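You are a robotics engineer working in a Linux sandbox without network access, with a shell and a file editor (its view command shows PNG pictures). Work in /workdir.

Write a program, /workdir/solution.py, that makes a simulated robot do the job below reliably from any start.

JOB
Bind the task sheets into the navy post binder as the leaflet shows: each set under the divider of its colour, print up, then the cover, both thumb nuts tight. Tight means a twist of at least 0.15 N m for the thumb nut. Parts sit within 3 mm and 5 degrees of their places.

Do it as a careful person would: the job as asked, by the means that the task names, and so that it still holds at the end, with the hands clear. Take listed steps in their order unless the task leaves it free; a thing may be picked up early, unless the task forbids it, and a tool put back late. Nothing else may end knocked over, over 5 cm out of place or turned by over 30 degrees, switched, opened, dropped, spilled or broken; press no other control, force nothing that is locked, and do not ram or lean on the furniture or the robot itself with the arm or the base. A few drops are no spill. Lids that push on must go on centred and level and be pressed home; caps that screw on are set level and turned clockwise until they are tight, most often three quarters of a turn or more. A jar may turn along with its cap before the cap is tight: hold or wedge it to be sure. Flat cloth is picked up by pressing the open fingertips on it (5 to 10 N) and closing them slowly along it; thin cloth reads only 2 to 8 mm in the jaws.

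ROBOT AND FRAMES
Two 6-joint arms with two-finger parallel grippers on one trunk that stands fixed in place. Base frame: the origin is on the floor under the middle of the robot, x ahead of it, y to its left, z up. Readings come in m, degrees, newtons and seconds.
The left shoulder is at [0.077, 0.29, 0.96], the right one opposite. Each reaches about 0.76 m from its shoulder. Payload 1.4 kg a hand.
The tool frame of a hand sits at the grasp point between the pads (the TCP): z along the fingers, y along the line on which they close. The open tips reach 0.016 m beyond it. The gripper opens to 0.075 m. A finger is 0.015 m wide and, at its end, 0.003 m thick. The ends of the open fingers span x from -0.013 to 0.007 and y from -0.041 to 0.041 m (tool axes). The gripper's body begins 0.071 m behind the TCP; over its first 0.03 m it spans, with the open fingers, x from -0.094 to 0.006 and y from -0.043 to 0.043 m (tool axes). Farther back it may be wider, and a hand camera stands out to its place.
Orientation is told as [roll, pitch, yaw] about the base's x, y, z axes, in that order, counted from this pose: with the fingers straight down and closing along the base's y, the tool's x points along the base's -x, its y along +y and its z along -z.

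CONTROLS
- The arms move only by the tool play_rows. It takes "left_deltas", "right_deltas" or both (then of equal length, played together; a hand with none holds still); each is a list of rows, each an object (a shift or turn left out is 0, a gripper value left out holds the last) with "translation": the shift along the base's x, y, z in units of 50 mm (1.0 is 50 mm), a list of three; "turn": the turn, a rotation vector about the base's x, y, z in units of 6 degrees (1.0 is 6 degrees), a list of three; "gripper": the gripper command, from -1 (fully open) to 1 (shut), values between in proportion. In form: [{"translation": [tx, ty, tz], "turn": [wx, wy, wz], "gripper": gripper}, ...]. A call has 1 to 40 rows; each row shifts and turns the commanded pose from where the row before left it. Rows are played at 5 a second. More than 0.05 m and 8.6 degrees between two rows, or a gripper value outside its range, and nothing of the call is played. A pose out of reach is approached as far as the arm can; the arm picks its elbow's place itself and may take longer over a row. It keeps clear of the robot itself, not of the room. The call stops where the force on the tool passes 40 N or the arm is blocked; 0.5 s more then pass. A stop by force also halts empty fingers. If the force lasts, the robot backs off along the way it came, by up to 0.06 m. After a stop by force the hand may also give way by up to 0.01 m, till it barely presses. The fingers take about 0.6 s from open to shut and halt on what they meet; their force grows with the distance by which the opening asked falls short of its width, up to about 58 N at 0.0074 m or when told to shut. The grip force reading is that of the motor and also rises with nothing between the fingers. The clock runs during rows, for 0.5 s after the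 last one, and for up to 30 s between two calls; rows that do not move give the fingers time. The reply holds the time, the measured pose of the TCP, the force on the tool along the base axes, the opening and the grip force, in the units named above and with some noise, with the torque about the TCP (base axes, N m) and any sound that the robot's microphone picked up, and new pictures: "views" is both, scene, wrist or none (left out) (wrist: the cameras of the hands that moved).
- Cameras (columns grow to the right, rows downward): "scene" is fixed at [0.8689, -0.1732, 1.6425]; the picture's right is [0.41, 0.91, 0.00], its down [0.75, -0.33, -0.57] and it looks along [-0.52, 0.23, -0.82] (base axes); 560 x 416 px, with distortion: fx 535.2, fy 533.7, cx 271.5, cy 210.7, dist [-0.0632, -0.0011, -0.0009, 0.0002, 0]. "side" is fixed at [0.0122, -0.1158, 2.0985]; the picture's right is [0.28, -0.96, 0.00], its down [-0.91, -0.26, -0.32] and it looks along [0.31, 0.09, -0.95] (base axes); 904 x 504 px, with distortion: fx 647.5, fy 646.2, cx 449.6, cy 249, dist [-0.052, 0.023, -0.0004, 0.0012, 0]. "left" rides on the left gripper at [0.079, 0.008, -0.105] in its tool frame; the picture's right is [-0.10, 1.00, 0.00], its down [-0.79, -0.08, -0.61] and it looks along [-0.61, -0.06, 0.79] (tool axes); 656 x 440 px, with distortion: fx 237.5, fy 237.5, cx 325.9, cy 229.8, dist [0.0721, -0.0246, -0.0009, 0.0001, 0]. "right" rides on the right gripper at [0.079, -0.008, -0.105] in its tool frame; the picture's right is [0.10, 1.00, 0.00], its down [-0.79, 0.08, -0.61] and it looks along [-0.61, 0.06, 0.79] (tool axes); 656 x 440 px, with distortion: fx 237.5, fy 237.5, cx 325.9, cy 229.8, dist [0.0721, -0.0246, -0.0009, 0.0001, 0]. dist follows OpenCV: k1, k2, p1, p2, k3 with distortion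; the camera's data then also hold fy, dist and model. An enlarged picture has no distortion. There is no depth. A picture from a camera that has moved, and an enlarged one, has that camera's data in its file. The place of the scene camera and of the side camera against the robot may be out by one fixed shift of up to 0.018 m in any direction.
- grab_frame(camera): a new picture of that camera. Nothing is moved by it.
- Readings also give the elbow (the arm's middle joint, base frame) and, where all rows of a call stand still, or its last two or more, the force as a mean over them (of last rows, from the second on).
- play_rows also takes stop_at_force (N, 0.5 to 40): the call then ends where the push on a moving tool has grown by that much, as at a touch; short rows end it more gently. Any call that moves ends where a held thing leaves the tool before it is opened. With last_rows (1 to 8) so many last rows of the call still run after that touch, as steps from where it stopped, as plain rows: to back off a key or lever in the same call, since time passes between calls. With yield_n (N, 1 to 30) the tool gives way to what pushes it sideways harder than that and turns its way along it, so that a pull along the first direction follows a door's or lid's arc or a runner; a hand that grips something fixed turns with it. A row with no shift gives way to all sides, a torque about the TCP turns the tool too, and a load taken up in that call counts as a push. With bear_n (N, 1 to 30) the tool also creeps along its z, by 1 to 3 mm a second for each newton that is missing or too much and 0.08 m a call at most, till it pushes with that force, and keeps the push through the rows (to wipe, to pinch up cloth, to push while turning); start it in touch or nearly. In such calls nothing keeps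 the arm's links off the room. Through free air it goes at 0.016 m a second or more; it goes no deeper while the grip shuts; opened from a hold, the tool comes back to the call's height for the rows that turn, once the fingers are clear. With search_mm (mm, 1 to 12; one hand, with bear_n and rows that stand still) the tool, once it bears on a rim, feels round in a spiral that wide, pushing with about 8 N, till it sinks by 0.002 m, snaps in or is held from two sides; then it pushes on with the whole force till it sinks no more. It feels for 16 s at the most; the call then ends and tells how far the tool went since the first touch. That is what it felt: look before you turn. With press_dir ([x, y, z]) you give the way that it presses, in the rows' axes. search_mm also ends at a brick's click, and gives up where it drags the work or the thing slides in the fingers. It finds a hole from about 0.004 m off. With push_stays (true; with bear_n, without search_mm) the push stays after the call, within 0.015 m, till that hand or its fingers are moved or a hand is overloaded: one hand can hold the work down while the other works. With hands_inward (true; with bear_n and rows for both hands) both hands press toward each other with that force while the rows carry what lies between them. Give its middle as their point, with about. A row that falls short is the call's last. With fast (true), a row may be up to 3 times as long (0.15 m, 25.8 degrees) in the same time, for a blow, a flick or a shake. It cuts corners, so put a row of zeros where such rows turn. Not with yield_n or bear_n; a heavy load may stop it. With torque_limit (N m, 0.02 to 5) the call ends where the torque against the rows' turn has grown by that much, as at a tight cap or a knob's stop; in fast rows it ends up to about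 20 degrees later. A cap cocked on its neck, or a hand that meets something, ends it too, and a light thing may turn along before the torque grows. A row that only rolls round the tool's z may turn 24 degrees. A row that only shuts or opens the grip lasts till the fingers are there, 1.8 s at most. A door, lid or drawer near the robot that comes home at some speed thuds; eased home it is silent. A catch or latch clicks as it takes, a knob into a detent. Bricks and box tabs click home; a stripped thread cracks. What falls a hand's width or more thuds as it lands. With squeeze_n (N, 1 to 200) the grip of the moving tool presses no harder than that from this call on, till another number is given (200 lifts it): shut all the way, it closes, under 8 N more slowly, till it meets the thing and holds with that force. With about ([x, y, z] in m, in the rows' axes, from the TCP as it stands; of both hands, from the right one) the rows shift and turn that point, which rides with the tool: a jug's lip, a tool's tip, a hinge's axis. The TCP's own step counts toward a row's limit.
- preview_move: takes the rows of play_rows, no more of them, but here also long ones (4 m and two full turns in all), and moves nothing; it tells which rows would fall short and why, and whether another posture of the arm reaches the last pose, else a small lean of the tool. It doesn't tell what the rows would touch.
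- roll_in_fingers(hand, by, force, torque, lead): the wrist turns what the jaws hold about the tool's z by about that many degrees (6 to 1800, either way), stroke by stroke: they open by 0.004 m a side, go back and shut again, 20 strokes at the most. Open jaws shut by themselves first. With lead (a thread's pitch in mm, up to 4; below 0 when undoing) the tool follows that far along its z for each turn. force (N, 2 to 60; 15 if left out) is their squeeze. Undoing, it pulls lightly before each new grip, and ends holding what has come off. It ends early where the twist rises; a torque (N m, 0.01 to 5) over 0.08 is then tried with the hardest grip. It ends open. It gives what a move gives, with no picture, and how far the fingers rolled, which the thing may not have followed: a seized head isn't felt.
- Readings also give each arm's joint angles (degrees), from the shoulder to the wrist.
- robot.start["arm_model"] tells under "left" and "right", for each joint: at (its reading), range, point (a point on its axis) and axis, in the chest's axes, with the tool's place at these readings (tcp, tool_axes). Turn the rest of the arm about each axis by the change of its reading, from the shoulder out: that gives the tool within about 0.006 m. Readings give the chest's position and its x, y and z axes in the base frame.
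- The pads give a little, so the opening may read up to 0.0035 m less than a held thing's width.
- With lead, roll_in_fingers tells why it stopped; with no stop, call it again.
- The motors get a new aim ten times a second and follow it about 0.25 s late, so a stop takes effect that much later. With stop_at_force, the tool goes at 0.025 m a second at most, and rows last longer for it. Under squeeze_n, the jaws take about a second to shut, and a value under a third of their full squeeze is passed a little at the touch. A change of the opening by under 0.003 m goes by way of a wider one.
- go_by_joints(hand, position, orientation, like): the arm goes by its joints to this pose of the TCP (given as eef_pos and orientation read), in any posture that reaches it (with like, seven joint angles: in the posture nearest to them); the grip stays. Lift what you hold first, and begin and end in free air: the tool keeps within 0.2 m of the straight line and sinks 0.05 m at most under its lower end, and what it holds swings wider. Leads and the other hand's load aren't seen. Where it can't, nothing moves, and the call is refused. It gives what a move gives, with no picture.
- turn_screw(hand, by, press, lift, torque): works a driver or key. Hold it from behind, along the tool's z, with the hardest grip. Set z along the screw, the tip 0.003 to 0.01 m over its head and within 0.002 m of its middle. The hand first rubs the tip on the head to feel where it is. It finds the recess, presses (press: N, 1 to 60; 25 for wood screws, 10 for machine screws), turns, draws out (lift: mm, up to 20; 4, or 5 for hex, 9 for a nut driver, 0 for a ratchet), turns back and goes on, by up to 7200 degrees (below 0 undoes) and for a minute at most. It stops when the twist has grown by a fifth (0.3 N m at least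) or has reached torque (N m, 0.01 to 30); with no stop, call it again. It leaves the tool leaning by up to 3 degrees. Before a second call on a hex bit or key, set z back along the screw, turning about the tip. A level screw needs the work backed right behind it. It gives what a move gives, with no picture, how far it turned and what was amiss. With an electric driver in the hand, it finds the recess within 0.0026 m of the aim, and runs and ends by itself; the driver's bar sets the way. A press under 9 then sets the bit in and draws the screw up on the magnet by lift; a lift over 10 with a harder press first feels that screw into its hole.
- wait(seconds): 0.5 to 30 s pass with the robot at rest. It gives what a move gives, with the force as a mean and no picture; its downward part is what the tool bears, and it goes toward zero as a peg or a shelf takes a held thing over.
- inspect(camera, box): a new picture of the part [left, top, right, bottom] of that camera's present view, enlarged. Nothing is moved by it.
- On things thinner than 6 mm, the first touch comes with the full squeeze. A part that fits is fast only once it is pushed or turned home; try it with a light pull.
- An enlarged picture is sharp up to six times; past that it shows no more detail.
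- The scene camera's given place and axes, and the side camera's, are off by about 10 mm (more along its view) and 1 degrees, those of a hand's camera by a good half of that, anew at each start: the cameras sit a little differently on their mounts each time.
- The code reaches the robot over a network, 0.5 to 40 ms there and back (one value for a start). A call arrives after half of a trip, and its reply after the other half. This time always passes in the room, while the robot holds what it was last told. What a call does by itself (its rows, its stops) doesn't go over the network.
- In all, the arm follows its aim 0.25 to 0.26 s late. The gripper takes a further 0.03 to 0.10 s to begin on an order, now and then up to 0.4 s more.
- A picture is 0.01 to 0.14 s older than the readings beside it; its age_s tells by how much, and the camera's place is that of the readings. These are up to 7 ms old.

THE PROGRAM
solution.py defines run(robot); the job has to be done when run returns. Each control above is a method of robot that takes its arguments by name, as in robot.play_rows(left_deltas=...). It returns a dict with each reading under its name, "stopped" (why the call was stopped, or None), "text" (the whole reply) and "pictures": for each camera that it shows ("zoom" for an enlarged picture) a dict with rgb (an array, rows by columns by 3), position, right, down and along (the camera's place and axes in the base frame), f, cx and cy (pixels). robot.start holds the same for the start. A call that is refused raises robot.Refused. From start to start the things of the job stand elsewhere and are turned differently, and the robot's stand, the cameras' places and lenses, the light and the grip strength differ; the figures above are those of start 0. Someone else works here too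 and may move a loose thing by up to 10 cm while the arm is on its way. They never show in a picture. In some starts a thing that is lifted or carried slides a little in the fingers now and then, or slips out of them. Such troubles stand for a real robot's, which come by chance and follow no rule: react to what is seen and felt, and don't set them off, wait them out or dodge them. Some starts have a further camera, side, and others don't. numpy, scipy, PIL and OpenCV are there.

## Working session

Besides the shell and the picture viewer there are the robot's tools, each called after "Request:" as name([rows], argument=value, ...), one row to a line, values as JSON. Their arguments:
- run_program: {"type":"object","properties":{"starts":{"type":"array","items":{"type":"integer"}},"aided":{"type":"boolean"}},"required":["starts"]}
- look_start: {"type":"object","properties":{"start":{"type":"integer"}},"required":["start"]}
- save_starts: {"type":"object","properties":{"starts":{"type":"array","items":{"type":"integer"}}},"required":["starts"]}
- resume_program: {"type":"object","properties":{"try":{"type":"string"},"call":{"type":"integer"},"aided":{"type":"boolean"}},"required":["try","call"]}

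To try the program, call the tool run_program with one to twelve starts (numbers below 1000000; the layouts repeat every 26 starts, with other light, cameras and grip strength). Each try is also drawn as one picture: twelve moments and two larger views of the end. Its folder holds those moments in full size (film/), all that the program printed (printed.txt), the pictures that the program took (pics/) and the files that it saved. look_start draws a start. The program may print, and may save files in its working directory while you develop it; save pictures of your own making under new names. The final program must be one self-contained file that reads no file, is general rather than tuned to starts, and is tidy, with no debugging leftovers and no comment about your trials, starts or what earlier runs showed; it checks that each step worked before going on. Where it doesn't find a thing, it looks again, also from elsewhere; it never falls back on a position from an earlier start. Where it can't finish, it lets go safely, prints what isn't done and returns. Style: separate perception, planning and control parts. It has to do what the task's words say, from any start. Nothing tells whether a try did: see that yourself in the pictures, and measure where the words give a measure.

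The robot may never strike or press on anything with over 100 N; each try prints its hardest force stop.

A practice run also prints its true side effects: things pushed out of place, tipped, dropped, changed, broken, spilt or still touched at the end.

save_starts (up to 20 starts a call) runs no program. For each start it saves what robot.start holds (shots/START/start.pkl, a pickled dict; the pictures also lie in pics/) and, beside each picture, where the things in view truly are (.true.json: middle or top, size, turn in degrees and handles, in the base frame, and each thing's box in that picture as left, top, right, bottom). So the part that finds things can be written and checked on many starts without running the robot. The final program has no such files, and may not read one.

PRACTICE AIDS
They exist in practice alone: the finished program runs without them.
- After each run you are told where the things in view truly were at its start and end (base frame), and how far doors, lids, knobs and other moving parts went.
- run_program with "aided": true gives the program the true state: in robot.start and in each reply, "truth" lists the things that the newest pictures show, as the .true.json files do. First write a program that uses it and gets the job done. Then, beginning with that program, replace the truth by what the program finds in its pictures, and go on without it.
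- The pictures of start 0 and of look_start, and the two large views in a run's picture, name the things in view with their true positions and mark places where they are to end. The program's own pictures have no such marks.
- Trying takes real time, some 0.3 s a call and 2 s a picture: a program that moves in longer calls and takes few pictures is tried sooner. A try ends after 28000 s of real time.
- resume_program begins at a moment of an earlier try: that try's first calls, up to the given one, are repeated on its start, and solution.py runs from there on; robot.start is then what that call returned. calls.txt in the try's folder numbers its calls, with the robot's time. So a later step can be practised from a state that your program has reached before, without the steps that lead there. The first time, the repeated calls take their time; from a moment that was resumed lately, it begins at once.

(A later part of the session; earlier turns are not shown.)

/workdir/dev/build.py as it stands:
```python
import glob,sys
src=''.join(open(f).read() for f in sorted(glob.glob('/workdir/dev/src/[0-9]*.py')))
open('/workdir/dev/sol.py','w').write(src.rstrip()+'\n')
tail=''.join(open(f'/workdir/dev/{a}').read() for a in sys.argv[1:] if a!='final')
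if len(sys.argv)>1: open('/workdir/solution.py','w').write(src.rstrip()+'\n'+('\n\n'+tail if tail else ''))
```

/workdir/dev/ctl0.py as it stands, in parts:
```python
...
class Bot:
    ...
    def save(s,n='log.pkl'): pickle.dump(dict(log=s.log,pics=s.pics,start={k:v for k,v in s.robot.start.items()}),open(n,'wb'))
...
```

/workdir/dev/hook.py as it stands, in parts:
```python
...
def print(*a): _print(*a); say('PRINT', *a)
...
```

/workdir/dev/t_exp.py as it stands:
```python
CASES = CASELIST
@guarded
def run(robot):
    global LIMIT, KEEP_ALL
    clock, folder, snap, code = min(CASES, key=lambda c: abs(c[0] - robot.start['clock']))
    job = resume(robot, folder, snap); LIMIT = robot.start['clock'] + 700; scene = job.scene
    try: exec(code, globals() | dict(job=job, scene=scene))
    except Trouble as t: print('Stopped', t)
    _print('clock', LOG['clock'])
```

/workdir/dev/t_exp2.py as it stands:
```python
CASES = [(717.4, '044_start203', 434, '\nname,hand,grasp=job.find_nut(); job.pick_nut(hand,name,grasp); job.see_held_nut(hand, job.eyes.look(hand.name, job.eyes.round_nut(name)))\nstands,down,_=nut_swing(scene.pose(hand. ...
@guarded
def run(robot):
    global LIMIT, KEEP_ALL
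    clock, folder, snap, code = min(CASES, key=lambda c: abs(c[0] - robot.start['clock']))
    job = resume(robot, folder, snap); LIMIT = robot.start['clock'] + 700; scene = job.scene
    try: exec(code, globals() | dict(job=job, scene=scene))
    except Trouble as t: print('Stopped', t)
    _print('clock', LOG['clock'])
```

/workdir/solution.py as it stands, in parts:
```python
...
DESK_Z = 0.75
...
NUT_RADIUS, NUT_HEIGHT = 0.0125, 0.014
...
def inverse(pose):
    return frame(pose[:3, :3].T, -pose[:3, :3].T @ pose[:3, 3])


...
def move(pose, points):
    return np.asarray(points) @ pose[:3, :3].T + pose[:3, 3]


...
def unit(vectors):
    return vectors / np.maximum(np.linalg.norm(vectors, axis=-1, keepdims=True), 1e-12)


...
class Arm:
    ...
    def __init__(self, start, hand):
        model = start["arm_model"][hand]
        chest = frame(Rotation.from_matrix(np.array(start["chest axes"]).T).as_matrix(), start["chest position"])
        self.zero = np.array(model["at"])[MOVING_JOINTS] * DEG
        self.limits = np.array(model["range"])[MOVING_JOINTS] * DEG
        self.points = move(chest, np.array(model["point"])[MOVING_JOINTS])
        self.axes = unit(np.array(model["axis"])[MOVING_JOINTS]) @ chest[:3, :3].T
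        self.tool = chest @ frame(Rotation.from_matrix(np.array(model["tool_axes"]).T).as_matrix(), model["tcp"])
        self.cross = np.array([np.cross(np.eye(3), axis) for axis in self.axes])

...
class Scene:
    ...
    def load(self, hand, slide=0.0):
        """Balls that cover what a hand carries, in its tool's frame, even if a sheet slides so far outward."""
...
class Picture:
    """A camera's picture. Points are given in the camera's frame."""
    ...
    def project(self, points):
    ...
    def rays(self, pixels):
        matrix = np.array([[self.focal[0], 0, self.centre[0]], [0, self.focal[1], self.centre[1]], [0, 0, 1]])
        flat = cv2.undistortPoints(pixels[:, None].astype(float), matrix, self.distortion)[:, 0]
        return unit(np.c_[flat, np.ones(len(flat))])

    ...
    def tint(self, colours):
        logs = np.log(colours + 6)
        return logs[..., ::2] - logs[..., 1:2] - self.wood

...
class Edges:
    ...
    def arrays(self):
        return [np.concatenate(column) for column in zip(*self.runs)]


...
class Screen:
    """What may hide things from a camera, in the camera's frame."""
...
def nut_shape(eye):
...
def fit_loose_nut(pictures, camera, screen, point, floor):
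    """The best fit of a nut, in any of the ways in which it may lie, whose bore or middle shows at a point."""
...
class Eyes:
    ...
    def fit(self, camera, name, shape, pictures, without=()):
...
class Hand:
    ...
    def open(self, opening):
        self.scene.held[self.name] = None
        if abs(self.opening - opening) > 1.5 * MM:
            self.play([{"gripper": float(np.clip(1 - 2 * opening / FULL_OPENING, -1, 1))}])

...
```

View /tmp/nut208.png

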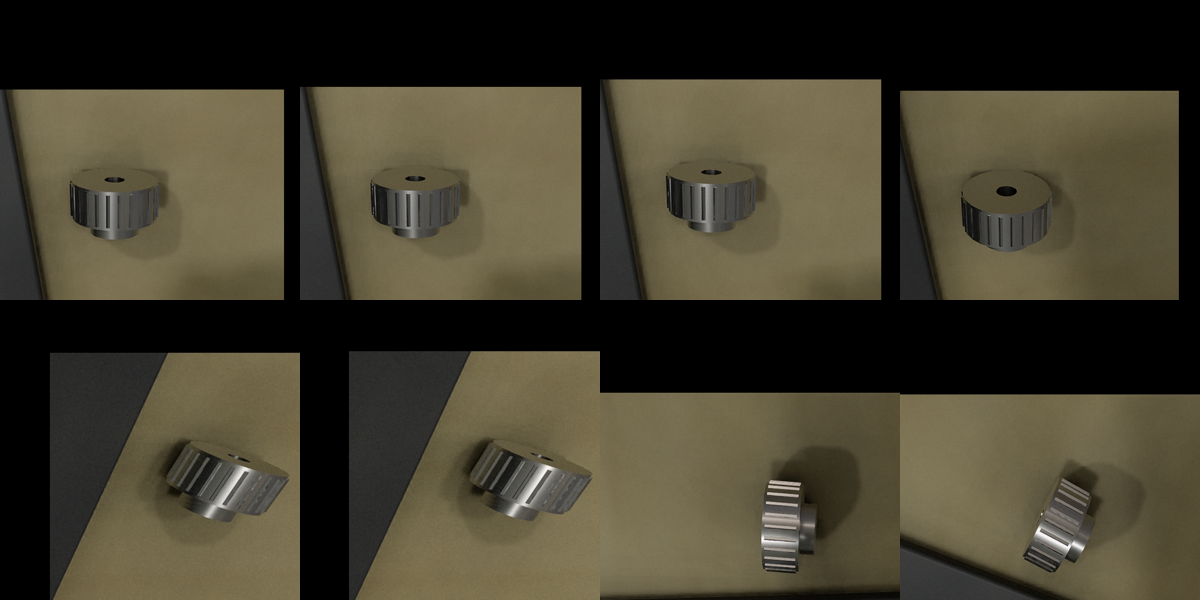

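```bash
cd /workdir; sed -n '925,965p;1145,1215p;1455,1500p' solution.py
```

```text
    cover = sheet is SHEETS[-1]
    shade = ANY_SHADE if cover else NOT_DARK

    def shape(eye):
        edges = Edges()
        for box in sheet.boxes:
            rim = corners(box)[[1, 5, 7, 3]]
            for start, end in zip(rim, np.roll(rim, -1, 0)):
                outward = np.cross(unit(end - start), [0, 0, 1])
                if (eye - start) @ outward < 0:
                    edges.add_line(start, end, outward + [0, 0, 1], sheet.colour, shade=shade)
        for post in POSTS:
            edges.add_circle(post + [0, 0, sheet.thickness / 2], HOLE_RADIUS, sheet.colour, hole=True, weight=2)
        if cover:
            edges.add_box(PLATE, eye, "navy", binder, creases=0, shade=DARK)
        return edges, [(np.eye(4), box) for box in sheet.boxes] + [(binder, POST_BOX + post) for post in POSTS]
    return shape


def nut_shape(eye):
    top, waist = NUT_HEIGHT / 2, NUT_HEIGHT / 2 - NUT_WHEEL
    near, far = (top, waist) if eye[2] > 0 else (waist, top)
    steep = abs(unit(eye)[2])
    edges = Edges().add_circle(np.array([0, 0, near]), NUT_FACE, "steel", weight=2, count=48,
                               keep=lambda radial: (radial @ eye < 0) | (steep > 0.45))
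    if steep > 0.3:
        edges.add_circle(np.array([0, 0, np.sign(eye[2]) * top]), NUT_BORE, hole=True, weight=2, count=24)
    if eye[2] <= 0:
        edges.add_circle(np.array([0, 0, -top]), NUT_HUB, count=24)
    if steep > 0.55:
        return edges.add_cylinder(np.zeros(3), NUT_FACE, far, near, eye, weight=0.6), []
    edges.add_cylinder(np.zeros(3), NUT_HUB, -top, waist, eye)
    half = NUT_FACE * np.array([np.cos(15 * DEG), np.sin(15 * DEG)])
    slab = np.r_[-half, waist + 0.5 * MM], np.r_[half, top - 0.5 * MM]
    wheel = [(turn(0, 0, angle * DEG), slab) for angle in range(0, 180, 30)]
    return edges.add_cylinder(np.zeros(3), NUT_FACE, far, near, eye, "steel", weight=1.5), wheel


def sorter_shape(filing):
    def shape(eye):
        edges = Edges().add_box(SORTER_BASE, eye, "grey", creases=0)
    return picture.colours(pixels), seen, picture.contains(pixels) & (seen[..., 2] > 0.05)


def spot_nuts(picture, camera, screen, reach, near=None):
    """Scores and places, the likeliest first, of steel discs with a hole, and of any steel spot near a given point."""
    cell, height = 1.25 * MM, DESK_Z + NUT_HEIGHT + 0.002
    xs, ys = (np.arange(low, high, cell) for low, high in zip(*reach))
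    colours, seen, inside = from_above(picture, camera, xs, ys, height)
    colours = cv2.GaussianBlur(colours, (0, 0), 0.7)
    look = np.dstack([2.5 * picture.tint(colours), np.log(colours.mean(2) + 12)]).astype(np.float32)

    def ring(radius):
        angles = np.arange(12) * np.pi / 6
        return [np.roll(look, tuple(np.rint(radius / cell * np.array([np.cos(a), np.sin(a)])).astype(int)), (0, 1))
                for a in angles]

    def differ(a, b):
        return np.linalg.norm(a - b, axis=-1)

    face = ring(0.0068)
    mean = np.mean(face, 0)
    uneven = np.mean([differ(sample, mean) for sample in face], 0)
    hole = differ(look, mean)
    rim = np.mean([np.tanh(differ(outer, inner) / 0.35) for outer, inner in zip(ring(0.016), face)], 0)
    steel = np.exp(-0.5 * np.square(mean[..., :2] / 2.5 - TINTS["steel"][:2]).sum(-1) / 0.15 ** 2)
    bored = hole ** 2 / (hole ** 2 + (1.5 * uneven + 0.1) ** 2)
    if near is not None:
        bored = np.maximum(bored, 0.9 * np.exp(-(np.hypot(xs[:, None] - near[0], ys - near[1]) / 0.05) ** 4))
    score = (inside * steel * rim * bored).astype(np.float32)
    peaks = np.argwhere((score > 0.2) & (score == cv2.dilate(score, np.ones((25, 25)))))
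    if len(peaks):
        peaks = peaks[~screen.hides(seen[tuple(peaks.T)])]
    spots = [(score[i, j], np.array([xs[i], ys[j], height - NUT_HEIGHT / 2])) for i, j in peaks]
    return sorted(spots, key=lambda spot: -spot[0])


def fit_loose_nut(pictures, camera, screen, point, floor):
    """The best fit of a nut, in any of the ways in which it may lie, whose bore or middle shows at a point."""
    postures = [(np.eye(4), NUT_HEIGHT / 2, 0.0), (turn(np.pi, 0, 0), NUT_HEIGHT / 2, 0.04)]
    for tilt, count, height in ((17, 4, 0.009), (41, 12, 0.010)):
        postures += [(turn(0, 0, 2 * np.pi * i / count) @ turn(0, tilt * DEG, 0), height, 0.04) for i in range(count)]
    eye, spot, fits = camera[:3, 3], point + [0, 0, NUT_HEIGHT / 2], []
    for posture, height, handicap in postures:
        axis = posture[:3, 2] * np.sign(posture[2, 2])
        offset = axis * NUT_HEIGHT / 2 * np.clip(2 * axis @ unit(eye - spot) - 0.4, 0.2, 1)
        middle = eye + (spot - eye) * (floor + height + offset[2] - eye[2]) / (spot[2] - eye[2]) - offset
        fit = fit_shape(pictures, nut_shape, inverse(camera) @ shift(*middle) @ posture,
                        np.diag(spread(4 * MM, (6 * DEG, 6 * DEG, 0)) ** 2), screen)
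        bore_shows = fit.count > 60 and abs(unit(inverse(fit.pose)[:3, 3])[2]) > 0.3
        fits.append((fit.share * bore_shows - handicap, fit))
    return max(fits, key=lambda pair: pair[0])


def desk_span(picture, camera, screen, middle):
    """x of the near and of the far end of the bare desk on either side of a given x; None where it is not seen."""
    xs, ys = np.arange(0.1, 0.8, 0.005), np.arange(-0.04, 0.54, 0.005)
    colours, seen, known = from_above(picture, camera, xs, ys, DESK_Z)
    known &= ~screen.hides(seen.reshape(-1, 3)).reshape(known.shape)
    other = (known & (picture.likeness(colours, TINTS["wood"]) < 0.3)).astype(np.float32)
    near = xs[(xs < middle - 0.04) & (other.sum(1) > 0.5 * known.sum(1) + 5)]
    far = xs[(xs > middle + 0.04) & (cv2.blur(other, (17, 9)) > 0.55).any(1)]
    return near.max() if len(near) else None, far.min() if len(far) else None


class Eyes:
    """Takes pictures and brings what they show into the belief."""

    def __init__(self, robot, scene):
        self.robot, self.scene, self.belief = robot, scene, scene.belief
        self.fixed = [camera for camera in robot.start["pictures"] if camera not in HANDS]
        self.wood = {camera: desk_tint(Picture(data), self.place_of(camera))
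        self.scene.fallen = [sheet]
        return True

    def nut_spots(self, camera, picture, near=None):
        """Where a picture shows what may be a nut that is not known yet."""
        scene = self.scene
        spots = spot_nuts(picture, self.place_of(camera), self.screen(camera, ["binder"], -2 * MM),
                          ((scene.front - 0.03, -0.55), (scene.back + 0.015, 0.7)), near)
        known = [scene.pose(name)[:3, 3] for name in scene.nuts]
        apart = 0.02 if camera in HANDS else 0.045
        return [(score, point) for score, point in spots
                if score > 0.52 and all(np.linalg.norm((point - other)[:2]) > apart for other in known)]

    def find_nuts(self, hand, wide, tries=3, near=None):
        """Take up to so many close looks at what may be nuts. Notes those that are, and yields their names."""
        spots = self.nut_spots(hand, wide, near)
        if near is not None:
            spots.sort(key=lambda spot: 4 * min(0.06, np.linalg.norm((spot[1] - near)[:2])) - spot[0])
        for _, point in spots[:tries]:
            camera, screen = self.place_of(hand), self.screen(hand, ["binder", "sorter"])
            pictures = self.enlarge(hand, wide, point + grid(*[[-0.022, 0.022]] * 3)) or [wide]
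            share, fit = fit_loose_nut(pictures, camera, screen, point, self.scene.support(point))
            if share > 0.7:
                names = (f"thumb nut {i}" for i in itertools.count(1))
                name = next(name for name in names if name not in self.scene.nuts)
                self.belief.place(name, camera @ fit.pose, spread(0.015, (10 * DEG, 10 * DEG, 0)))
                self.belief.observe(name, f"{hand} camera", fit.pose, fit.information)
                self.scene.nuts.append(name)
                yield name

    def desk(self, hand, picture):
        middle = self.scene.pose("sorter")[0, 3]
        return desk_span(picture, self.place_of(hand), self.screen(hand, margin=0.012), middle)


# =============================================================================================
# Planning
# =============================================================================================

JOINT_MARGIN = np.array([4, 4, 14, 4, 12, 4]) * DEG
TRANSIT_CLEARANCE = 20 * MM
ARM_GAP = 15 * MM       # the arms keep this much farther from each other than from things
SHEET_SLIDE = 25 * MM   # so far a sheet may slide out of the fingers before that is seen


def upright(x, y, z, yaw=0.0, tilt=0.0, lean=0.0):
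```

```bash
cd /workdir; sed -n '2010,2125p;2780,2900p' solution.py; cat dev/exp.py; ls dev dev/src; ls runs | tail -22
```

```text
WHEEL_MIDDLE = np.array([0, 0, (NUT_HEIGHT - NUT_WHEEL) / 2])
PICK_TILTS = np.array([0, 15, 30, 45, 60, 75, -20, -40, -60, 160, 180, 200]) * DEG    # against a nut's axis
SWING = np.array([-33, 46]) * DEG                   # the tilts at which the hand's body and camera near the desk


def nut_grasp(yaw, tilt=0.0):
    """The tool's pose in a nut's frame, with the fingertips a little past the middle of its wheel."""
    return upright(*WHEEL_MIDDLE, yaw, tilt) @ shift(0, 0, 0.0035 - TIP_Z)


def grasp_tilt(grasp):
    return np.arctan2(-grasp[2, 0], -grasp[2, 2])


def is_hub_up(grasp):
    return abs(grasp_tilt(grasp)) > 85 * DEG


def nut_ease(room, pose):
    """Below zero if a hand cannot come down to a tool pose at a nut and shut there."""
    tips = min(room.hand_clearance(pose, opening) for opening in (NUT_OPENING, 2 * NUT_RADIUS)) / 0.002
    path = room.visit([shift(0, 0, 0.006) @ pose, pose @ shift(0, 0, -NUT_APPROACH)]) if tips > -0.6 else None
    if path is None:
        return -1.0
    path = np.linspace(*path, 4)
    return min(1.0, tips, (room.clearance(path).min() - 0.001) / 0.005, room.slack(path).min() / (8 * DEG))


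def fit_to_screw(grasp):
    """Whether a nut that is held so can be set on a post in view of the hand's camera."""
    return grasp[2, 2] < -0.8 and grasp[2, 0] < 0.15 and abs(grasp[2, 1]) < 0.2


def nut_pick(scene, name):
    """The hand that is to take a nut and its grasp, or None."""
    nut, picks = scene.pose(name), []
    for hand in HANDS:
        room = Room(scene, hand, without=[name], opening=NUT_OPENING, alone=True)
        for yaw, tilt in grid(np.arange(0, 360, 15) * DEG, PICK_TILTS):
            pose = nut @ nut_grasp(yaw, tilt)
            if pose[2, 2] > -0.65 or abs(pose[2, 1]) > 0.4:
                continue
            short = np.clip(0.002 - room.hand_clearance(pose, NUT_OPENING), 0, 0.003)
            grasp = nut_grasp(yaw, tilt) @ shift(0, 0, -short)
            if (ease := nut_ease(room, nut @ grasp)) > -0.6:
                direct = hand == "left" and fit_to_screw(grasp) and ease > 0
                handy = STROKE_TILT if hand == "left" else 30 * DEG
                awkward = 2 * abs(tilt - handy) + 3 * abs(pose[2, 1]) + 0.1 * abs(yaw_of(pose @ FINGERS_DOWN))
                picks.append((ease + 4 * min(ease, 0) + 2 * direct - awkward - 150 * short + scene.whim(), hand, grasp))
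    return max(picks, key=lambda pick: pick[0])[1:] if picks else None


def nut_stop(scene, hand, name):
    """A free place to let a carried nut go, so that it comes to stand where the left hand can take it squarely."""
    room, grasp = Room(scene, hand, opening=NUT_OPENING, empty=True, alone=True), scene.pose(hand, name)
    left = Room(scene, "left", opening=NUT_OPENING, empty=True, alone=True)
    around = grid([-0.018, 0, 0.018], [-0.018, 0, 0.018], [0.004])
    tilt = grasp_tilt(grasp)
    slant = np.clip(tilt - np.clip(tilt, 0, 25 * DEG), -25 * DEG, 25 * DEG)
    slanted = shift(0, 0, 0.8 * NUT_HUB * abs(slant)) @ turn(*slant * grasp[:3, 1])
    solids, stops = scene.solids(without=["desk"]), []
    places = grid(scene.front + np.geomspace(0.02, 0.15, 8), np.arange(-0.09, 0.25, 0.03))
    if scene.bound < len(SHEETS):
        taken = filing_space(scene)[:, :2]
        places = grid(np.arange(scene.front + 0.06, scene.back - 0.05, 0.03), np.arange(0, 0.55, 0.03))
        places = [place for place in places if np.linalg.norm(taken - place, axis=1).min() > 0.05]
    for x, y in places:
        foot = np.array([x, y, scene.support([x, y, 0])])
        if (foot[2] > DESK_Z + 0.01 or any(scene.support(foot + offset) != foot[2] for offset in around)
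                or min(box_distance(foot + around, *solid).min() for solid in solids) < 0.002):
            continue
        lies = shift(*foot) @ shift(0, 0, NUT_HEIGHT / 2)
        onward = max(nut_ease(left, lies @ nut_grasp(yaw * DEG, STROKE_TILT)) for yaw in (-60, -20, 20))
        for yaw in np.arange(-20, 101, 30) * DEG * (1 if hand == "right" else -1) if onward > 0 else ():
            place = lies @ turn(0, 0, yaw - yaw_of(grasp @ FINGERS_DOWN)) @ slanted
            ease = min(onward, nut_ease(room, place @ grasp))
            if ease > 0:
                far = np.linalg.norm(foot - scene.pose(name)[:3, 3])
                stops.append((ease + min(x - scene.front, 0.06) / 0.05 - 30 * (foot[2] - DESK_Z) - far / 2, place))
    if not stops:
        raise Trouble("there is no place to set a nut down")
    return max(stops, key=lambda stop: stop[0])[1]


def swinging_place(scene, hand, name):
    """A free place on the desk, turned so that the hand can swing low over a nut that stands there."""
    room, places = Room(scene, hand, opening=STROKE_OPENING, empty=True, alone=True), []
    for x, y, yaw in grid(np.arange(scene.front + 0.05, scene.back - 0.08, 0.04),
                          scene.pose("sorter")[1, 3] + np.arange(-0.24, 0.55, 0.04), np.arange(-120, 121, 30) * DEG):
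        place = on_desk(x, y, yaw)
        swing = (place @ shift(0, 0, NUT_RADIUS - WHEEL_MIDDLE[2]) @ nut_grasp(0, tilt)
                 for tilt in np.linspace(*SWING, 5))
        if (path := room.visit(swing)) is not None and room.clearance(path).min() > 0.002:
            far = np.linalg.norm((place - scene.pose(name))[:3, 3])
            ease = min(room.slack(path).min() / (8 * DEG), room.clearance(path).min() / 0.004, 1.0)
            places.append((ease - 2 * far - 0.2 * abs(yaw) + scene.whim(), place))
    if not places:
        raise Trouble("there is no place to turn a nut over")
    return max(places, key=lambda pair: pair[0])[1]


def nut_swing(grasp):
    """A step toward turning a nut over that is held so: it is stood on its face or its rim and taken anew.

    Returns, in the frame of the place, how it stands, the tool's pose that stands it there and those round it.
    """
    tilt = grasp_tilt(grasp)
    on_rim = abs(tilt - SWING.mean()) < 146 * DEG
    lean, height = (-np.sign(tilt) * np.pi / 2, NUT_RADIUS) if on_rim else (np.pi, NUT_WHEEL / 2)
    first, last = np.clip(wrap(tilt + lean), *SWING), SWING[int(on_rim and tilt < 0)]
    stands = shift(0, 0, height) @ turn(0, -lean, 0) @ shift(*-WHEEL_MIDDLE)
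    down = upright(0, 0, height, 0, first) @ shift(*-move(inverse(grasp), WHEEL_MIDDLE))
    pivot = shift(0, 0, max(height, 0.009) - WHEEL_MIDDLE[2])
    return stands, down, [pivot @ nut_grasp(0, angle) for angle in np.linspace(first, last, 12)]


            name = scene.held["left"]
            self.seat_nut(name if name and fit_to_screw(scene.pose("left", name)) else self.fetch_nut(), post)
        self.tight.discard(post)
        self.tighten(post)
        self.tight.add(post)

    def nut_places(self):
        """Where and from which side to look for a nut: as seen before, as the fixed cameras suggest, along the desk."""
        scene, eyes, sides = self.scene, self.eyes, (0, -60, 60)
        known = sorted((scene.pose(name)[:3, 3] for name in scene.loose_nuts()), key=lambda point: point[0] - point[1])
        yield from itertools.product(known, sides[:1])
        for hand in self.hands.values():
            self.rest(hand)
        spots = [spot for camera in eyes.fixed for spot in eyes.nut_spots(camera, eyes.look(camera)[0])]
        hints = [point for score, point in sorted(spots, key=lambda spot: -spot[0])[:3] if score > 0.7]
        yield from ((point, side) for side in sides for point in hints)
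        yield from itertools.product(known, sides[1:])
        for side, y in itertools.product(sides[:2], (0.17, -0.2, 0.35, 0.0, 0.6)):
            yield np.array([(scene.front + scene.back) / 2, scene.pose("sorter")[1, 3] + y, DESK_Z]), side

    def find_nut(self):
        """A loose nut that has just been seen, the hand that is to take it, and its grasp."""
        scene, eyes = self.scene, self.eyes
        for point, side in self.nut_places():
            for hand in (self.left, self.right)[::1 if point[1] > -0.1 else -1]:
                self.rest(self.hands[OTHER[hand.name]])
                if self.look_at(hand, point, distance=0.25, yaws=side + np.array([0, -25, 25, -50, 50])):
                    break
            for name in scene.loose_nuts():
                if np.linalg.norm((scene.pose(name)[:3, 3] - point)[:2]) < 0.03:
                    scene.nuts.remove(name)
            pictures = eyes.look(hand.name)
            eyes.sorter(hand.name, pictures)
            for name in eyes.find_nuts(hand.name, pictures[0], near=point):
                if pick := nut_pick(scene, name):
                    return name, self.hands[pick[0]], pick[1]
        raise Trouble("no loose thumb nut is to be found within reach")

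    def fetch_nut(self):
        """Get a nut into the left hand, if need be by way of a place where that hand can take it squarely."""
        scene = self.scene
        for _ in range(6):
            for hand in self.hands.values():
                self.let_go(hand)
            name, hand, grasp = self.find_nut()
            self.rest(self.hands[OTHER[hand.name]])
            if not self.pick_nut(hand, name, grasp):
                continue
            seen = self.see_held_nut(hand, self.eyes.look(hand.name, self.eyes.round_nut(name)))
            if seen and hand is self.left and fit_to_screw(scene.pose("left", name)):
                return name
            self.set_down_nut(hand)
        raise Trouble("a thumb nut cannot be picked up")

    def pick_nut(self, hand, name, grasp):
        """Returns False if the nut does not lie as was thought."""
        scene, eyes = self.scene, self.eyes
        hand.open(NUT_OPENING)
        hand.go_to(scene.pose(name) @ grasp @ shift(0, 0, -NUT_APPROACH))
        for back in (0.018, 0.0):
            if not eyes.nut(hand.name, name):
                hand.rise(0.03)
                return False
            hand.slide(scene.pose(name) @ grasp @ shift(0, 0, -back))
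        hand.settle(scene.pose(name) @ grasp, within=1 * MM)
        self.grip_nut(hand, name, grasp)
        return True

    def grip_nut(self, hand, name, grasp):
        if not hand.shut(0.019, 0.026):
            raise Trouble("the fingers missed the thumb nut")
        self.belief.place(name, inverse(grasp), spread(2 * MM, (4 * DEG, 4 * DEG, 0)), hand.name)
        self.scene.held[hand.name] = name
        hand.rise(0.04)

    def see_held_nut(self, hand, pictures):
        name = self.scene.held[hand.name]
        for sigma in (1.0, 4.0):
            self.belief.loosen(name, sigma * spread(1 * MM, (1.5 * DEG, 1.5 * DEG, 0)))
            if self.eyes.nut(hand.name, name, pictures):
                return True
        return False

    def turn_nut_over(self, hand):
        """Stand the carried nut on the desk, swing the fingers round it while they fence it in, and grip it again."""
        scene, name = self.scene, self.scene.held[hand.name]
        place = swinging_place(scene, hand.name, name)
        for _ in range(3):
            stands, down, swing = nut_swing(scene.pose(hand.name, name))
            hand.go_to(shift(0, 0, 0.03) @ place @ down)
            hand.slide(shift(0, 0, 0.008) @ place @ down)
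            hand.settle(shift(0, 0, -0.001) @ place @ down, within=1.5 * MM)
            hand.open(STROKE_OPENING)
            self.belief.place(name, place @ stands, spread(3 * MM, (4 * DEG, 4 * DEG, 0)))
            hand.slide(*[shift(0, 0, 0.002) @ place @ pose for pose in swing], speed=0.08)
            if stands[2, 2] < -0.5:     # on its rim it is seen from the side, where the knurling misleads
                self.eyes.nut(hand.name, name)
            seen = move(scene.pose(name), WHEEL_MIDDLE) - move(place @ stands, WHEEL_MIDDLE)
            hand.settle(shift(*seen) @ place @ swing[-1], within=1 * MM)
            self.grip_nut(hand, name, scene.pose(hand.name, name))
            self.see_held_nut(hand, self.eyes.look(hand.name, self.eyes.round_nut(name)))
            if not is_hub_up(scene.pose(hand.name, name)):
                return
        raise Trouble("the thumb nut does not turn over")

    def set_down_nut(self, hand):
        scene, name = self.scene, self.scene.held[hand.name]
        if is_hub_up(scene.pose(hand.name, name)):
            self.turn_nut_over(hand)
        place = nut_stop(scene, hand.name, name)
        hand.go_to(shift(0, 0, 0.04) @ place @ scene.pose(hand.name, name))
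        self.see_held_nut(hand, self.eyes.look(hand.name))
        hand.slide(shift(0, 0, 0.006) @ place @ scene.pose(hand.name, name))
        hand.slide(shift(0, 0, -0.003) @ place @ scene.pose(hand.name, name), speed=0.03)
        hand.open(NUT_OPENING)
        self.belief.hang(name, None, spread(0.006, (3 * DEG, 3 * DEG, 0)))
        hand.slide(hand.pose @ shift(0, 0, -NUT_APPROACH))

    def nut_miss(self, name, post):
        """Where a nut's foot is from a post's tip, in the binder's axes."""
        return move(self.scene.pose(name, "binder"), [0, 0, -NUT_HEIGHT / 2]) - POSTS[post] - [0, 0, POST_TOP]
# usage: exp.py run:snap:code ...
import sys,glob,subprocess
C=[]
for a in sys.argv[1:]:
    r,n,code=a.split(':',2); f=glob.glob(f'/workdir/runs/{r}*')[0]
    t=[float(l.split()[1]) for l in open(f+'/log.txt') if l.split()[0]==n and 'snap' in l][0]; C.append((t,f.split('/')[-1],int(n),code))
open('/workdir/dev/t_exp2.py','w').write(open('/workdir/dev/t_exp.py').read().replace('CASELIST',repr(C)))
subprocess.run('python3 build.py hook.py t_lib.py t_exp2.py',shell=True,cwd='/workdir/dev'); print([c[:3] for c in C])
dev:
__pycache__
b1.py
b2.py
b3.py
bench.py
build.py
ctl0.py
dbg.py
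e1.py
e10.py
e11.py
e12.py
e2.py
e3.py
e4.py
e40.py
e41.py
e42.py
e43.py
e44.py
e45.py
e46.py
e47.py
e48.py
e5.py
e50.py
e51.py
e52.py
e53.py
e54.py
e55.py
e6.py
e7.py
e8.py
e9.py
ed.py
exp.py
final_v12.py
hook.py
k.py
kin0.py
lib0.py
m.py
mos.py
o1.py
sfm.py
sfm2.py
sheet.py
sol.py
sp.py
src
src_v1
src_v10
src_v11
src_v12
src_v2
src_v3
src_v4
src_v5
src_v6
src_v7
src_v8
src_v9
summ.py
t.py
t10.py
t11.py
t12.py
t13.py
t14.py
t15.py
t16.py
t17.py
t18.py
t19.py
t2.py
t20.py
t21.py
t22.py
t23.py
t24.py
t25.py
t26.py
t27.py
t28.py
t29.py
t3.py
t30.py
t31.py
t32.py
t4.py
t40.py
t41.py
t42.py
t5.py
t6.py
t7.py
t8.py
t9.py
t_drop.py
t_exp.py
t_exp2.py
t_lib.py
t_short.py
unused.py

dev/src:
00_head.py
10_kin.py
20_est.py
30_vision.py
40_search.py
45_eyes.py
50_plan.py
55_task.py
60_ctl.py
70_job.py
044_start203
044_start204
044_start205
044_start206
044_start207
045_start203
046_start203
047_start203
048_start203
049_start203
050_start208
050_start209
050_start210
050_start211
050_start212
050_start213
050_start214
050_start215
050_start216
050_start217
050_start218
050_start219
```

```bash
cd /workdir; grep -n "^class Picture" -A48 solution.py; grep -n "^class Screen" -A32 solution.py; grep -n "^def fit_shape" -A62 solution.py; sed -n '1345,1375p' solution.py; cat dev/t_exp.py; cat dev/t_lib.py; cat dev/t_exp2.py | grep -n "^CASES\|203" | cut -c1-1500; cat runs/048_start203/printed.txt | tail -20; nproc
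```

```text
616:class Picture:
617-    """A camera's picture. Points are given in the camera's frame."""
618-
619-    def __init__(self, data, wood=(0.0, 0.0)):
620-        self.focal = np.array([data["f"], data.get("fy", data["f"])])
621-        self.centre = np.array([data["cx"], data["cy"]])
622-        self.distortion = np.array(data.get("dist", np.zeros(5)), float)
623-        self.size = np.array(data["rgb"].shape[1::-1])
624-        self.rgb = data["rgb"].astype(np.float32)
625-        self.wood = np.array(wood, np.float32)
626-
627-    def project(self, points):
628-        flat = points[..., :2] / np.maximum(points[..., 2:], 1e-3)
629-        if self.distortion.any():
630-            k1, k2, p1, p2, _ = self.distortion
631-            x, y = flat[..., 0], flat[..., 1]
632-            r2 = np.minimum(x * x + y * y, 3.2)
633-            scale = 1 + k1 * r2 + k2 * r2 * r2
634-            flat = np.stack([x * scale + 2 * p1 * x * y + p2 * (r2 + 2 * x * x),
635-                             y * scale + p1 * (r2 + 2 * y * y) + 2 * p2 * x * y], -1)
636-        return flat * self.focal + self.centre
637-
638-    def rays(self, pixels):
639-        matrix = np.array([[self.focal[0], 0, self.centre[0]], [0, self.focal[1], self.centre[1]], [0, 0, 1]])
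640-        flat = cv2.undistortPoints(pixels[:, None].astype(float), matrix, self.distortion)[:, 0]
641-        return unit(np.c_[flat, np.ones(len(flat))])
642-
643-    def contains(self, pixels, border=3):
644-        return ((pixels >= border) & (pixels <= self.size - 1 - border)).all(-1)
645-
646-    def colours(self, pixels):
647-        flat = pixels.reshape(-1, 2).astype(np.float32)
648-        padded = np.pad(flat, ((0, -len(flat) % 1024), (0, 0))).reshape(-1, 1024, 2)
649-        values = cv2.remap(self.rgb, padded, None, cv2.INTER_LINEAR, borderMode=cv2.BORDER_REPLICATE)
650-        return values.reshape(-1, 3)[:len(flat)].reshape(pixels.shape[:-1] + (3,))
651-
652-    def tint(self, colours):
653-        logs = np.log(colours + 6)
654-        return logs[..., ::2] - logs[..., 1:2] - self.wood
655-
656-    def likeness(self, colours, tint):
657-        """From 0 to 1: how well colours match a tint (two numbers and a tolerance)."""
658-        tint = np.asarray(tint, np.float32)
659-        return np.exp(-0.5 * np.square(self.tint(colours) - tint[..., :2]).sum(-1) / tint[..., 2] ** 2)
660-
661-
662-class Edges:
663-    """Points on a thing's visible edges, with what is needed to find them in a picture."""
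664-
724:class Screen:
725-    """What may hide things from a camera, in the camera's frame."""
726-    boxes: list      # (pose, (low, high))
727-    centres: np.ndarray = ()
728-    radii: np.ndarray = ()
729-
730-    def free_range(self, rays, own_boxes=()):
731-        """How far the camera sees along each of some unit vectors."""
732-        ranges = np.full(len(rays), np.inf)
733-        for pose, (low, high) in list(self.boxes) + list(own_boxes):
734-            eye, way = inverse(pose)[:3, 3], rays @ pose[:3, :3]
735-            way = np.where(np.abs(way) < 1e-9, 1e-9, way)
736-            first, last = (low - eye) / way, (high - eye) / way
737-            enter, leave = np.minimum(first, last).max(1), np.maximum(first, last).min(1)
738-            ranges = np.where((enter < leave) & (leave > 0), np.minimum(ranges, enter), ranges)
739-        if len(self.radii):
740-            along = rays @ self.centres.T
741-            inside = self.radii ** 2 - np.square(self.centres).sum(1) + along ** 2
742-            half = np.sqrt(np.maximum(inside, 0))
743-            ranges = np.minimum(ranges, np.where((inside > 0) & (along + half > 0), along - half, np.inf).min(1))
744-        return ranges
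745-
746-    def hides(self, points, own_boxes=()):
747-        return self.free_range(unit(points), own_boxes) < np.linalg.norm(points, axis=1)
748-
749-
750-class Probe:
751-    """The colours across each visible edge point of a thing at a guessed pose, in one picture."""
752-
753-    def __init__(self, picture, shape, pose, screen, reach):
754-        edges, boxes = shape(inverse(pose)[:3, 3])
755-        points, tangents, outward, tints, shades, weights, runs = edges.arrays()
756-        seen = move(pose, points)
832:def fit_shape(pictures, shape, guess, covariance, screen):
833-    """The pose of a shape in a camera's frame, from pictures taken at one place."""
834-    rng = np.random.default_rng(0)
835-    pose, prior = guess, np.linalg.inv(covariance + 1e-14 * np.eye(6))
836-
837-    def probe_all(reach):
838-        return [p for p in (Probe(picture, shape, pose, screen, reach) for picture in pictures) if p.count >= 6]
839-
840-    for scale in (1.0, 0.15):
841-        probes = probe_all(4)
842-        if not probes:
843-            return Fit(guess, np.zeros((6, 6)))
844-        widest = max(np.sqrt(np.percentile(((p.jacobian @ covariance) * p.jacobian).sum(1), 85)) for p in probes)
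845-        if scale * widest > 0.7:
846-            probes = probe_all(int(np.clip(2.5 * scale * widest + 3, 5, 60)))
847-            pose = pose @ to_pose(search_edges(probes, covariance * scale ** 2, rng))
848-    for window in (2.0, 1.2):
849-        probes = probe_all(6)
850-        if not probes:
851-            return Fit(guess, np.zeros((6, 6)))
852-        jacobian, step = np.vstack([p.jacobian for p in probes]), np.zeros(6)
853-        weights = np.concatenate([p.weights * np.minimum(1, 14 / np.bincount(p.runs)[p.runs]) for p in probes])
854-        for _ in range(5):
855-            found, strength = map(np.concatenate, zip(*(p.nearest(p.jacobian @ step, window) for p in probes)))
856-            miss = found - jacobian @ step
857-            trust = weights * np.minimum(1, strength / 0.3) / (1 + (miss / (0.5 * window)) ** 2) ** 2 / 0.45 ** 2
858-            information = jacobian.T @ (jacobian * trust[:, None])
859-            step = np.linalg.solve(information + prior,
860-                                   jacobian.T @ (trust * found) - prior @ to_step(inverse(guess) @ pose))
861-        pose = pose @ to_pose(step)
862-    hit = (np.abs(found - jacobian @ step) < 1.2) & (strength > 0.06)
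863-    weights = np.concatenate([p.weights for p in probes])
864-    return Fit(pose, information, np.average(hit, weights=weights), len(hit),
865-               np.average(hit * np.minimum(1, strength / 0.35), weights=weights))
866-
867-
868-# Corners of a finger's outline, in the tool's frame with the gripper shut.
869-FINGER = np.array([[4.6, 0, 16], [-8.5, 0, 16], [6.2, 1.9, 14.5], [6.9, 6.3, -13.3], [7.4, 23.7, -56.2],
870-                   [-45.1, 1.1, -31]]) * MM
871-
872-
873-def finger_shape(opening):
874-    def shape(_):
875-        edges = Edges()
876-        for side in (-1, 1):
877-            points = (FINGER + [0, opening / 2, 0]) * [1, side, 1]
878-            for a, b, outward, spacing in ((2, 3, (0, side, 0), 2), (3, 4, (0, side, 0), 2), (0, 2, (1, 0, 1), 0.8),
879-                                           (0, 1, (0, 0, 1), 1.5), (1, 5, (-1, 0, 0), 3)):
880-                edges.add_line(points[a], points[b], np.array(outward, float), spacing=spacing * MM)
881-        return edges, []
882-    return shape
883-
884-
885-def binder_shape(count, plate=True, posts=True):
886-    """The binder with so many sheets in it: the plate's outline and the tips of the posts."""
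887-    def shape(eye):
888-        edges = Edges().add_box(PLATE, eye, "navy", creases=0, shade=DARK) if plate else Edges()
889-        for post in POSTS if posts else ():
890-            edges.add_cylinder(post, POST_RADIUS, THREAD_FOOT, POST_TOP - 2 * MM, eye, weight=2)
891-            edges.add_circle(post + [0, 0, POST_TOP], TIP_RADIUS, count=12)
892-        play = np.outer([-1, 1], [1.2 * MM, 1.2 * MM, 0])
893-        return edges, [(bound_pose(i), box + play) for i in range(count) for box in SHEETS[i].boxes]
894-    return shape
            self.measure(hand, name, shape, pictures, ["binder"], share=0.8, count=150)
        return self.measure(hand, "binder", binder_shape(index + 1, posts=posts), pictures, count=80)

    def posts(self, hand, pictures):
        return self.measure(hand, "binder", binder_shape(self.scene.bound, plate=False), pictures, count=25)

    def nut(self, hand, name, pictures=None):
        pictures = pictures or self.look(hand, self.round_nut(name))
        return self.measure(hand, name, nut_shape, pictures, share=0.68, count=50)

    # ----- things anywhere on the desk -----

    def spot(self, camera, name, picture):
        """The sorter, the binder or a fallen sheet by its colours: scores and poses of its middle, the best first."""
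        scene, sigmas, rounds = self.scene, spread((0.015, 0.012, 0), (0, 0, 8 * DEG)), 6
        if name == "sorter":
            paint, without = sorter_paint(scene.filing()), [sheet.name for sheet in scene.filed]
            poses = desk_poses(np.arange(0.28, 0.62, 0.03), np.arange(-0.4, 0.3, 0.02), np.arange(-24, 25, 12))
        elif name == "binder":
            paint, without = binder_paint(scene.bound), list(scene.screwed.values())
            poses = desk_poses(np.arange(0.24, 0.64, 0.04), np.arange(-0.3, 0.7, 0.04), np.arange(0, 360, 20))
        else:
            paint, without = sheet_paint(SHEET_NAMED[name]), ["binder", "sorter"]
            poses = desk_poses(np.arange(scene.front + 0.03, scene.back - 0.04, 0.03), np.arange(-0.5, 0.7, 0.03),
                               np.arange(0, 180, 20)) + [scene.pose("sorter") @ pose for pose in poses_at_sorter()]
            sigmas, rounds = spread(0.014, (9 * DEG, 9 * DEG, 8 * DEG)), 24
        return search_paint(picture, self.place_of(camera), self.screen(camera, (name, *without)), paint,
                            poses, sigmas, rounds)

    def hint(self, name):
        """Where the fixed cameras see the middle of the sorter, the binder or a fallen sheet, or None."""
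CASES = CASELIST
@guarded
def run(robot):
    global LIMIT, KEEP_ALL
    clock, folder, snap, code = min(CASES, key=lambda c: abs(c[0] - robot.start['clock']))
    job = resume(robot, folder, snap); LIMIT = robot.start['clock'] + 700; scene = job.scene
    try: exec(code, globals() | dict(job=job, scene=scene))
    except Trouble as t: print('Stopped', t)
    _print('clock', LOG['clock'])

def truth(job,name,tag,hand='left'):
    LOG['truth'].pop(name,None); job.eyes.robot.grab_frame(camera='scene'); t=LOG['truth'].get(name,[{}])[-1]
    r=LOG['reply']; say('TRUTH',tag,[t.get(k) for k in ('centre','yaw','tilt')],'believed',fmt(job.scene.pose(name)@SHEET_NAMED[name].middle),'open',r[hand+'_opening'],'F',r[hand+'_ft_force'],'grip',r[hand+'_grip_force'],'tip',(move(job.hands[hand].pose,[0.005,0,TIP_Z])*1e3).round(1))
def resume(robot,folder,call,real=None):
    job=restore(Spy(robot),'/workdir/runs/'+folder,call); job.left.command = job.left.reading; job.right.command = job.right.reading; LOG['calls']=real or call; return job
def see(job,sheet,point=None):
    eyes=job.eyes; job.look_at(job.left,eyes.hint(sheet.name) if point is None else point,distance=0.3); _print('found',eyes.find_fallen('left',sheet),fmt(job.scene.pose(sheet.name))); truth(job,sheet.name,'seen')
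def watch(job,sheet,*names):
    """truth after each of these Hand methods"""
    for n in names:
        def wrap_(n,f):
            def g(self,*a,**k):
                r=f(self,*a,**k); truth(job,sheet.name,n,self.name); return r
            setattr(Hand,n,g)
        wrap_(n,getattr(Hand,n))
def guarded(f):
    def run(robot):
        try: f(robot)
        except Exception:
            import traceback; say(traceback.format_exc()); _print(traceback.format_exc().splitlines()[-1])
    return run
def forces(job, hand='left', film=False):
    f=Hand.play
    def g(self,rows,**k):
        try: return f(self,rows,**k)
        finally:
            r=LOG['reply']; say('play',self.name,len(rows),'F',r[self.name+'_ft_force'],'T',r[self.name+'_wrist_torque'],'open',r[self.name+'_opening'],'grip',r[self.name+'_grip_force'],'tip',(move(self.pose,[0,0,TIP_Z])*1e3).round(1))
            if film:
                p=job.eyes.robot.inspect(camera=hand,box=[230,140,430,274])['pictures']['zoom']['rgb']; os.makedirs('m',exist_ok=True); cv2.imwrite(f"m/f{LOG['calls']}.jpg",np.asarray(p)[...,::-1])
    Hand.play=g
1:CASES = [(717.4, '044_start203', 434, '\nname,hand,grasp=job.find_nut(); job.pick_nut(hand,name,grasp); job.see_held_nut(hand, job.eyes.look(hand.name, job.eyes.round_nut(name)))\nstands,down,_=nut_swing(scene.pose(hand.name,name)); place=on_desk(0.40,0.03,40*DEG)\nhand.go_to(shift(0,0,0.03)@place@down); hand.slide(shift(0,0,0.008)@place@down); hand.settle(shift(0,0,-0.001)@place@down); hand.open(NUT_OPENING); job.belief.hang(name,None,spread(0.05,30*DEG)); hand.rise(0.05)\njob.persist(job.fasten, 0, tries=3); job.finish()')]
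tilt 59.43831180100657
Trying again: no loose thumb nut is to be found within reach.
Stopped no loose thumb nut is to be found within reach
clock 973.3
2
```

```bash
cd /workdir; cat > dev/rim.py <<'E'
import json,glob,sys,importlib.util,time,numpy as np,cv2
from PIL import Image
spec=importlib.util.spec_from_file_location('S',sys.argv[1]);S=importlib.util.module_from_spec(spec);sys.modules['S']=S;spec.loader.exec_module(S)
from S import *
N=[522,532,540,550,559,573,577,586,610,617,621,630,640,641,657,667,675,684,685,686,701,712,713,719,736,742,756,757,760,770,779]
tiles=[]
for n in N:
    j=f'runs/050_start208/pics/{n}_zoom.json';d=json.load(open(j));d['rgb']=np.asarray(Image.open(j[:-5]+'.png').convert('RGB'))
    pic=Picture(d); t=pic.tint(pic.rgb.reshape(-1,3)); t=t[t[:,1]<-0.25]; pic.wood=np.median(t,0).astype(np.float32) if len(t) else pic.wood
    cam=np.eye(4);cam[:3,:3]=np.c_[d['right'],d['down'],d['along']];cam[:3,3]=d['position']
    ray=cam[:3,:3]@pic.rays(np.array([pic.size/2.]))[0]; z=DESK_Z+NUT_HEIGHT/2+0.002
    point=cam[:3,3]+ray*(z-cam[2,3])/ray[2]
    t0=time.time(); share,fit=fit_loose_nut([pic],cam,Screen([]),point,DESK_Z)
    P=cam@fit.pose; eye=inverse(fit.pose)[:3,3]
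    print(n,'share %.2f'%share,'count',fit.count,'steep %.2f'%unit(eye)[2],'pos',P[:3,3].round(3),'axis',P[:3,2].round(2),'%.1fs'%(time.time()-t0),flush=True)
    im=d['rgb'].copy(); E_,_=nut_shape(eye); pts=pic.project(move(fit.pose,E_.arrays()[0]))
    for p in pts: cv2.circle(im,tuple(np.rint(p).astype(int)),2,(255,0,0) if share<=0.7 else (0,255,0),-1)
    c=pic.size//2;h=int(min(c)*0.75);im=cv2.resize(im[c[1]-h:c[1]+h,c[0]-h:c[0]+h],(200,200),interpolation=cv2.INTER_AREA)
    cv2.putText(im,f'{n} {share:.2f}',(3,14),0,0.5,(255,255,255),1);tiles.append(im)
tiles+=[tiles[0]*0]*(-len(tiles)%8)
Image.fromarray(np.vstack([np.hstack(tiles[i:i+8]) for i in range(0,len(tiles),8)])).save('/tmp/rim.png')
E
sed 's/for tilt, count, height in ((17, 4, 0.009), (41, 12, 0.010)):/for tilt, count, height in ((17, 4, 0.009), (41, 12, 0.010), (89.9, 24, NUT_RADIUS)):/' solution.py > /tmp/s1.py; time OMP_NUM_THREADS=1 python3 dev/rim.py /tmp/s1.py; grep -n "^NUT_" solution.py
```

```text
522 share 0.41 count 108 steep 0.45 pos [0.411 0.049 0.755] axis [ 0.7  -0.05  0.71] 4.3s
532 share 0.42 count 86 steep 0.45 pos [0.408 0.088 0.757] axis [ 0.68 -0.12  0.73] 3.9s
540 share 0.47 count 97 steep 0.93 pos [0.409 0.043 0.757] axis [-0.17  0.    0.98] 3.8s
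550 share 0.45 count 98 steep 0.59 pos [0.405 0.068 0.76 ] axis [-0.17 -0.08  0.98] 3.6s
559 share 0.51 count 126 steep -0.40 pos [0.395 0.126 0.763] axis [-0.09 -0.77  0.63] 3.2s
573 share 0.46 count 122 steep -0.70 pos [0.407 0.062 0.756] axis [-0.15 -0.06 -0.99] 4.6s
577 share 0.45 count 109 steep 0.46 pos [0.407 0.089 0.756] axis [ 0.67 -0.12  0.73] 4.5s
586 share 0.47 count 108 steep 0.46 pos [0.406 0.041 0.758] axis [0.83 0.08 0.55] 4.2s
610 share 0.48 count 85 steep 0.42 pos [0.411 0.05  0.762] axis [ 0.71 -0.08  0.7 ] 4.8s
617 share 0.44 count 122 steep -0.65 pos [0.407 0.063 0.755] axis [-0.02  0.06 -1.  ] 4.0s
621 share 0.49 count 88 steep 0.36 pos [0.421 0.099 0.746] axis [-0.99 -0.01  0.1 ] 3.8s
630 share 0.47 count 85 steep 0.40 pos [0.406 0.043 0.763] axis [0.86 0.01 0.51] 3.5s
640 share 0.42 count 126 steep -0.43 pos [0.41  0.056 0.762] axis [ 0.89 -0.46 -0.05] 3.6s
641 share 0.57 count 98 steep 0.95 pos [ 0.406 -0.017  0.766] axis [-0.08  0.63  0.77] 4.2s
657 share 0.46 count 98 steep 0.85 pos [0.42  0.05  0.738] axis [ 0.07 -0.31  0.95] 4.0s
667 share 0.44 count 99 steep 0.57 pos [0.41  0.097 0.748] axis [ 0.65 -0.36  0.67] 4.6s
675 share 0.58 count 98 steep 0.55 pos [0.41  0.037 0.748] axis [ 0.66 -0.17  0.74] 4.4s
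684 share 0.61 count 98 steep 0.57 pos [ 0.425 -0.005  0.757] axis [-0.04  0.09  0.99] 3.5s
685 share 0.60 count 108 steep 0.48 pos [ 0.409 -0.008  0.766] axis [-0.92  0.37  0.15] 3.3s
686 share 0.61 count 122 steep -0.67 pos [ 0.375 -0.001  0.768] axis [-0.65 -0.76 -0.03] 3.5s
701 share 0.49 count 98 steep 0.59 pos [0.411 0.056 0.753] axis [ 0.63 -0.31  0.71] 4.0s
712 share 0.47 count 89 steep 0.35 pos [0.404 0.092 0.756] axis [ 0.74 -0.68  0.05] 4.6s
713 share 0.62 count 148 steep -0.49 pos [0.454 0.032 0.75 ] axis [-0.32  0.93 -0.16] 4.1s
719 share 0.44 count 98 steep 0.95 pos [0.411 0.038 0.754] axis [-0.27  0.58  0.77] 4.3s
736 share 0.49 count 124 steep -0.40 pos [0.394 0.124 0.761] axis [ 0.92 -0.39 -0.1 ] 3.6s
742 share 0.44 count 98 steep 0.76 pos [0.426 0.045 0.747] axis [ 0.09 -0.17  0.98] 4.1s
756 share 0.41 count 88 steep 0.40 pos [0.39  0.13  0.751] axis [-0.08 -0.09  0.99] 3.8s
757 share 0.58 count 98 steep 0.68 pos [0.398 0.077 0.77 ] axis [-0.64  0.76 -0.08] 3.2s
760 share 0.54 count 98 steep 0.57 pos [0.405 0.038 0.756] axis [ 0.74 -0.18  0.65] 4.1s
770 share 0.44 count 90 steep 0.34 pos [0.399 0.065 0.758] axis [ 0.21 -0.36  0.91] 4.2s
779 share 0.50 count 90 steep 0.34 pos [0.39  0.131 0.753] axis [ 0.02 -0.15  0.99] 3.4s
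52:NUT_RADIUS, NUT_HEIGHT = 0.0125, 0.014
53:NUT_FACE, NUT_HUB, NUT_BORE = 0.0121, 0.0075, 0.00284   # radii
54:NUT_WHEEL = 0.010                            # the height of the knurled wheel, which stands on the hub
55:NUT_BOX = (-np.array([NUT_RADIUS, NUT_RADIUS, NUT_HEIGHT / 2]), np.array([NUT_RADIUS, NUT_RADIUS, NUT_HEIGHT / 2]))
2006:NUT_OPENING = 0.042
2008:NUT_APPROACH = 0.05
real	2m5.322s
user	2m4.731s
sys	0m0.364s
```

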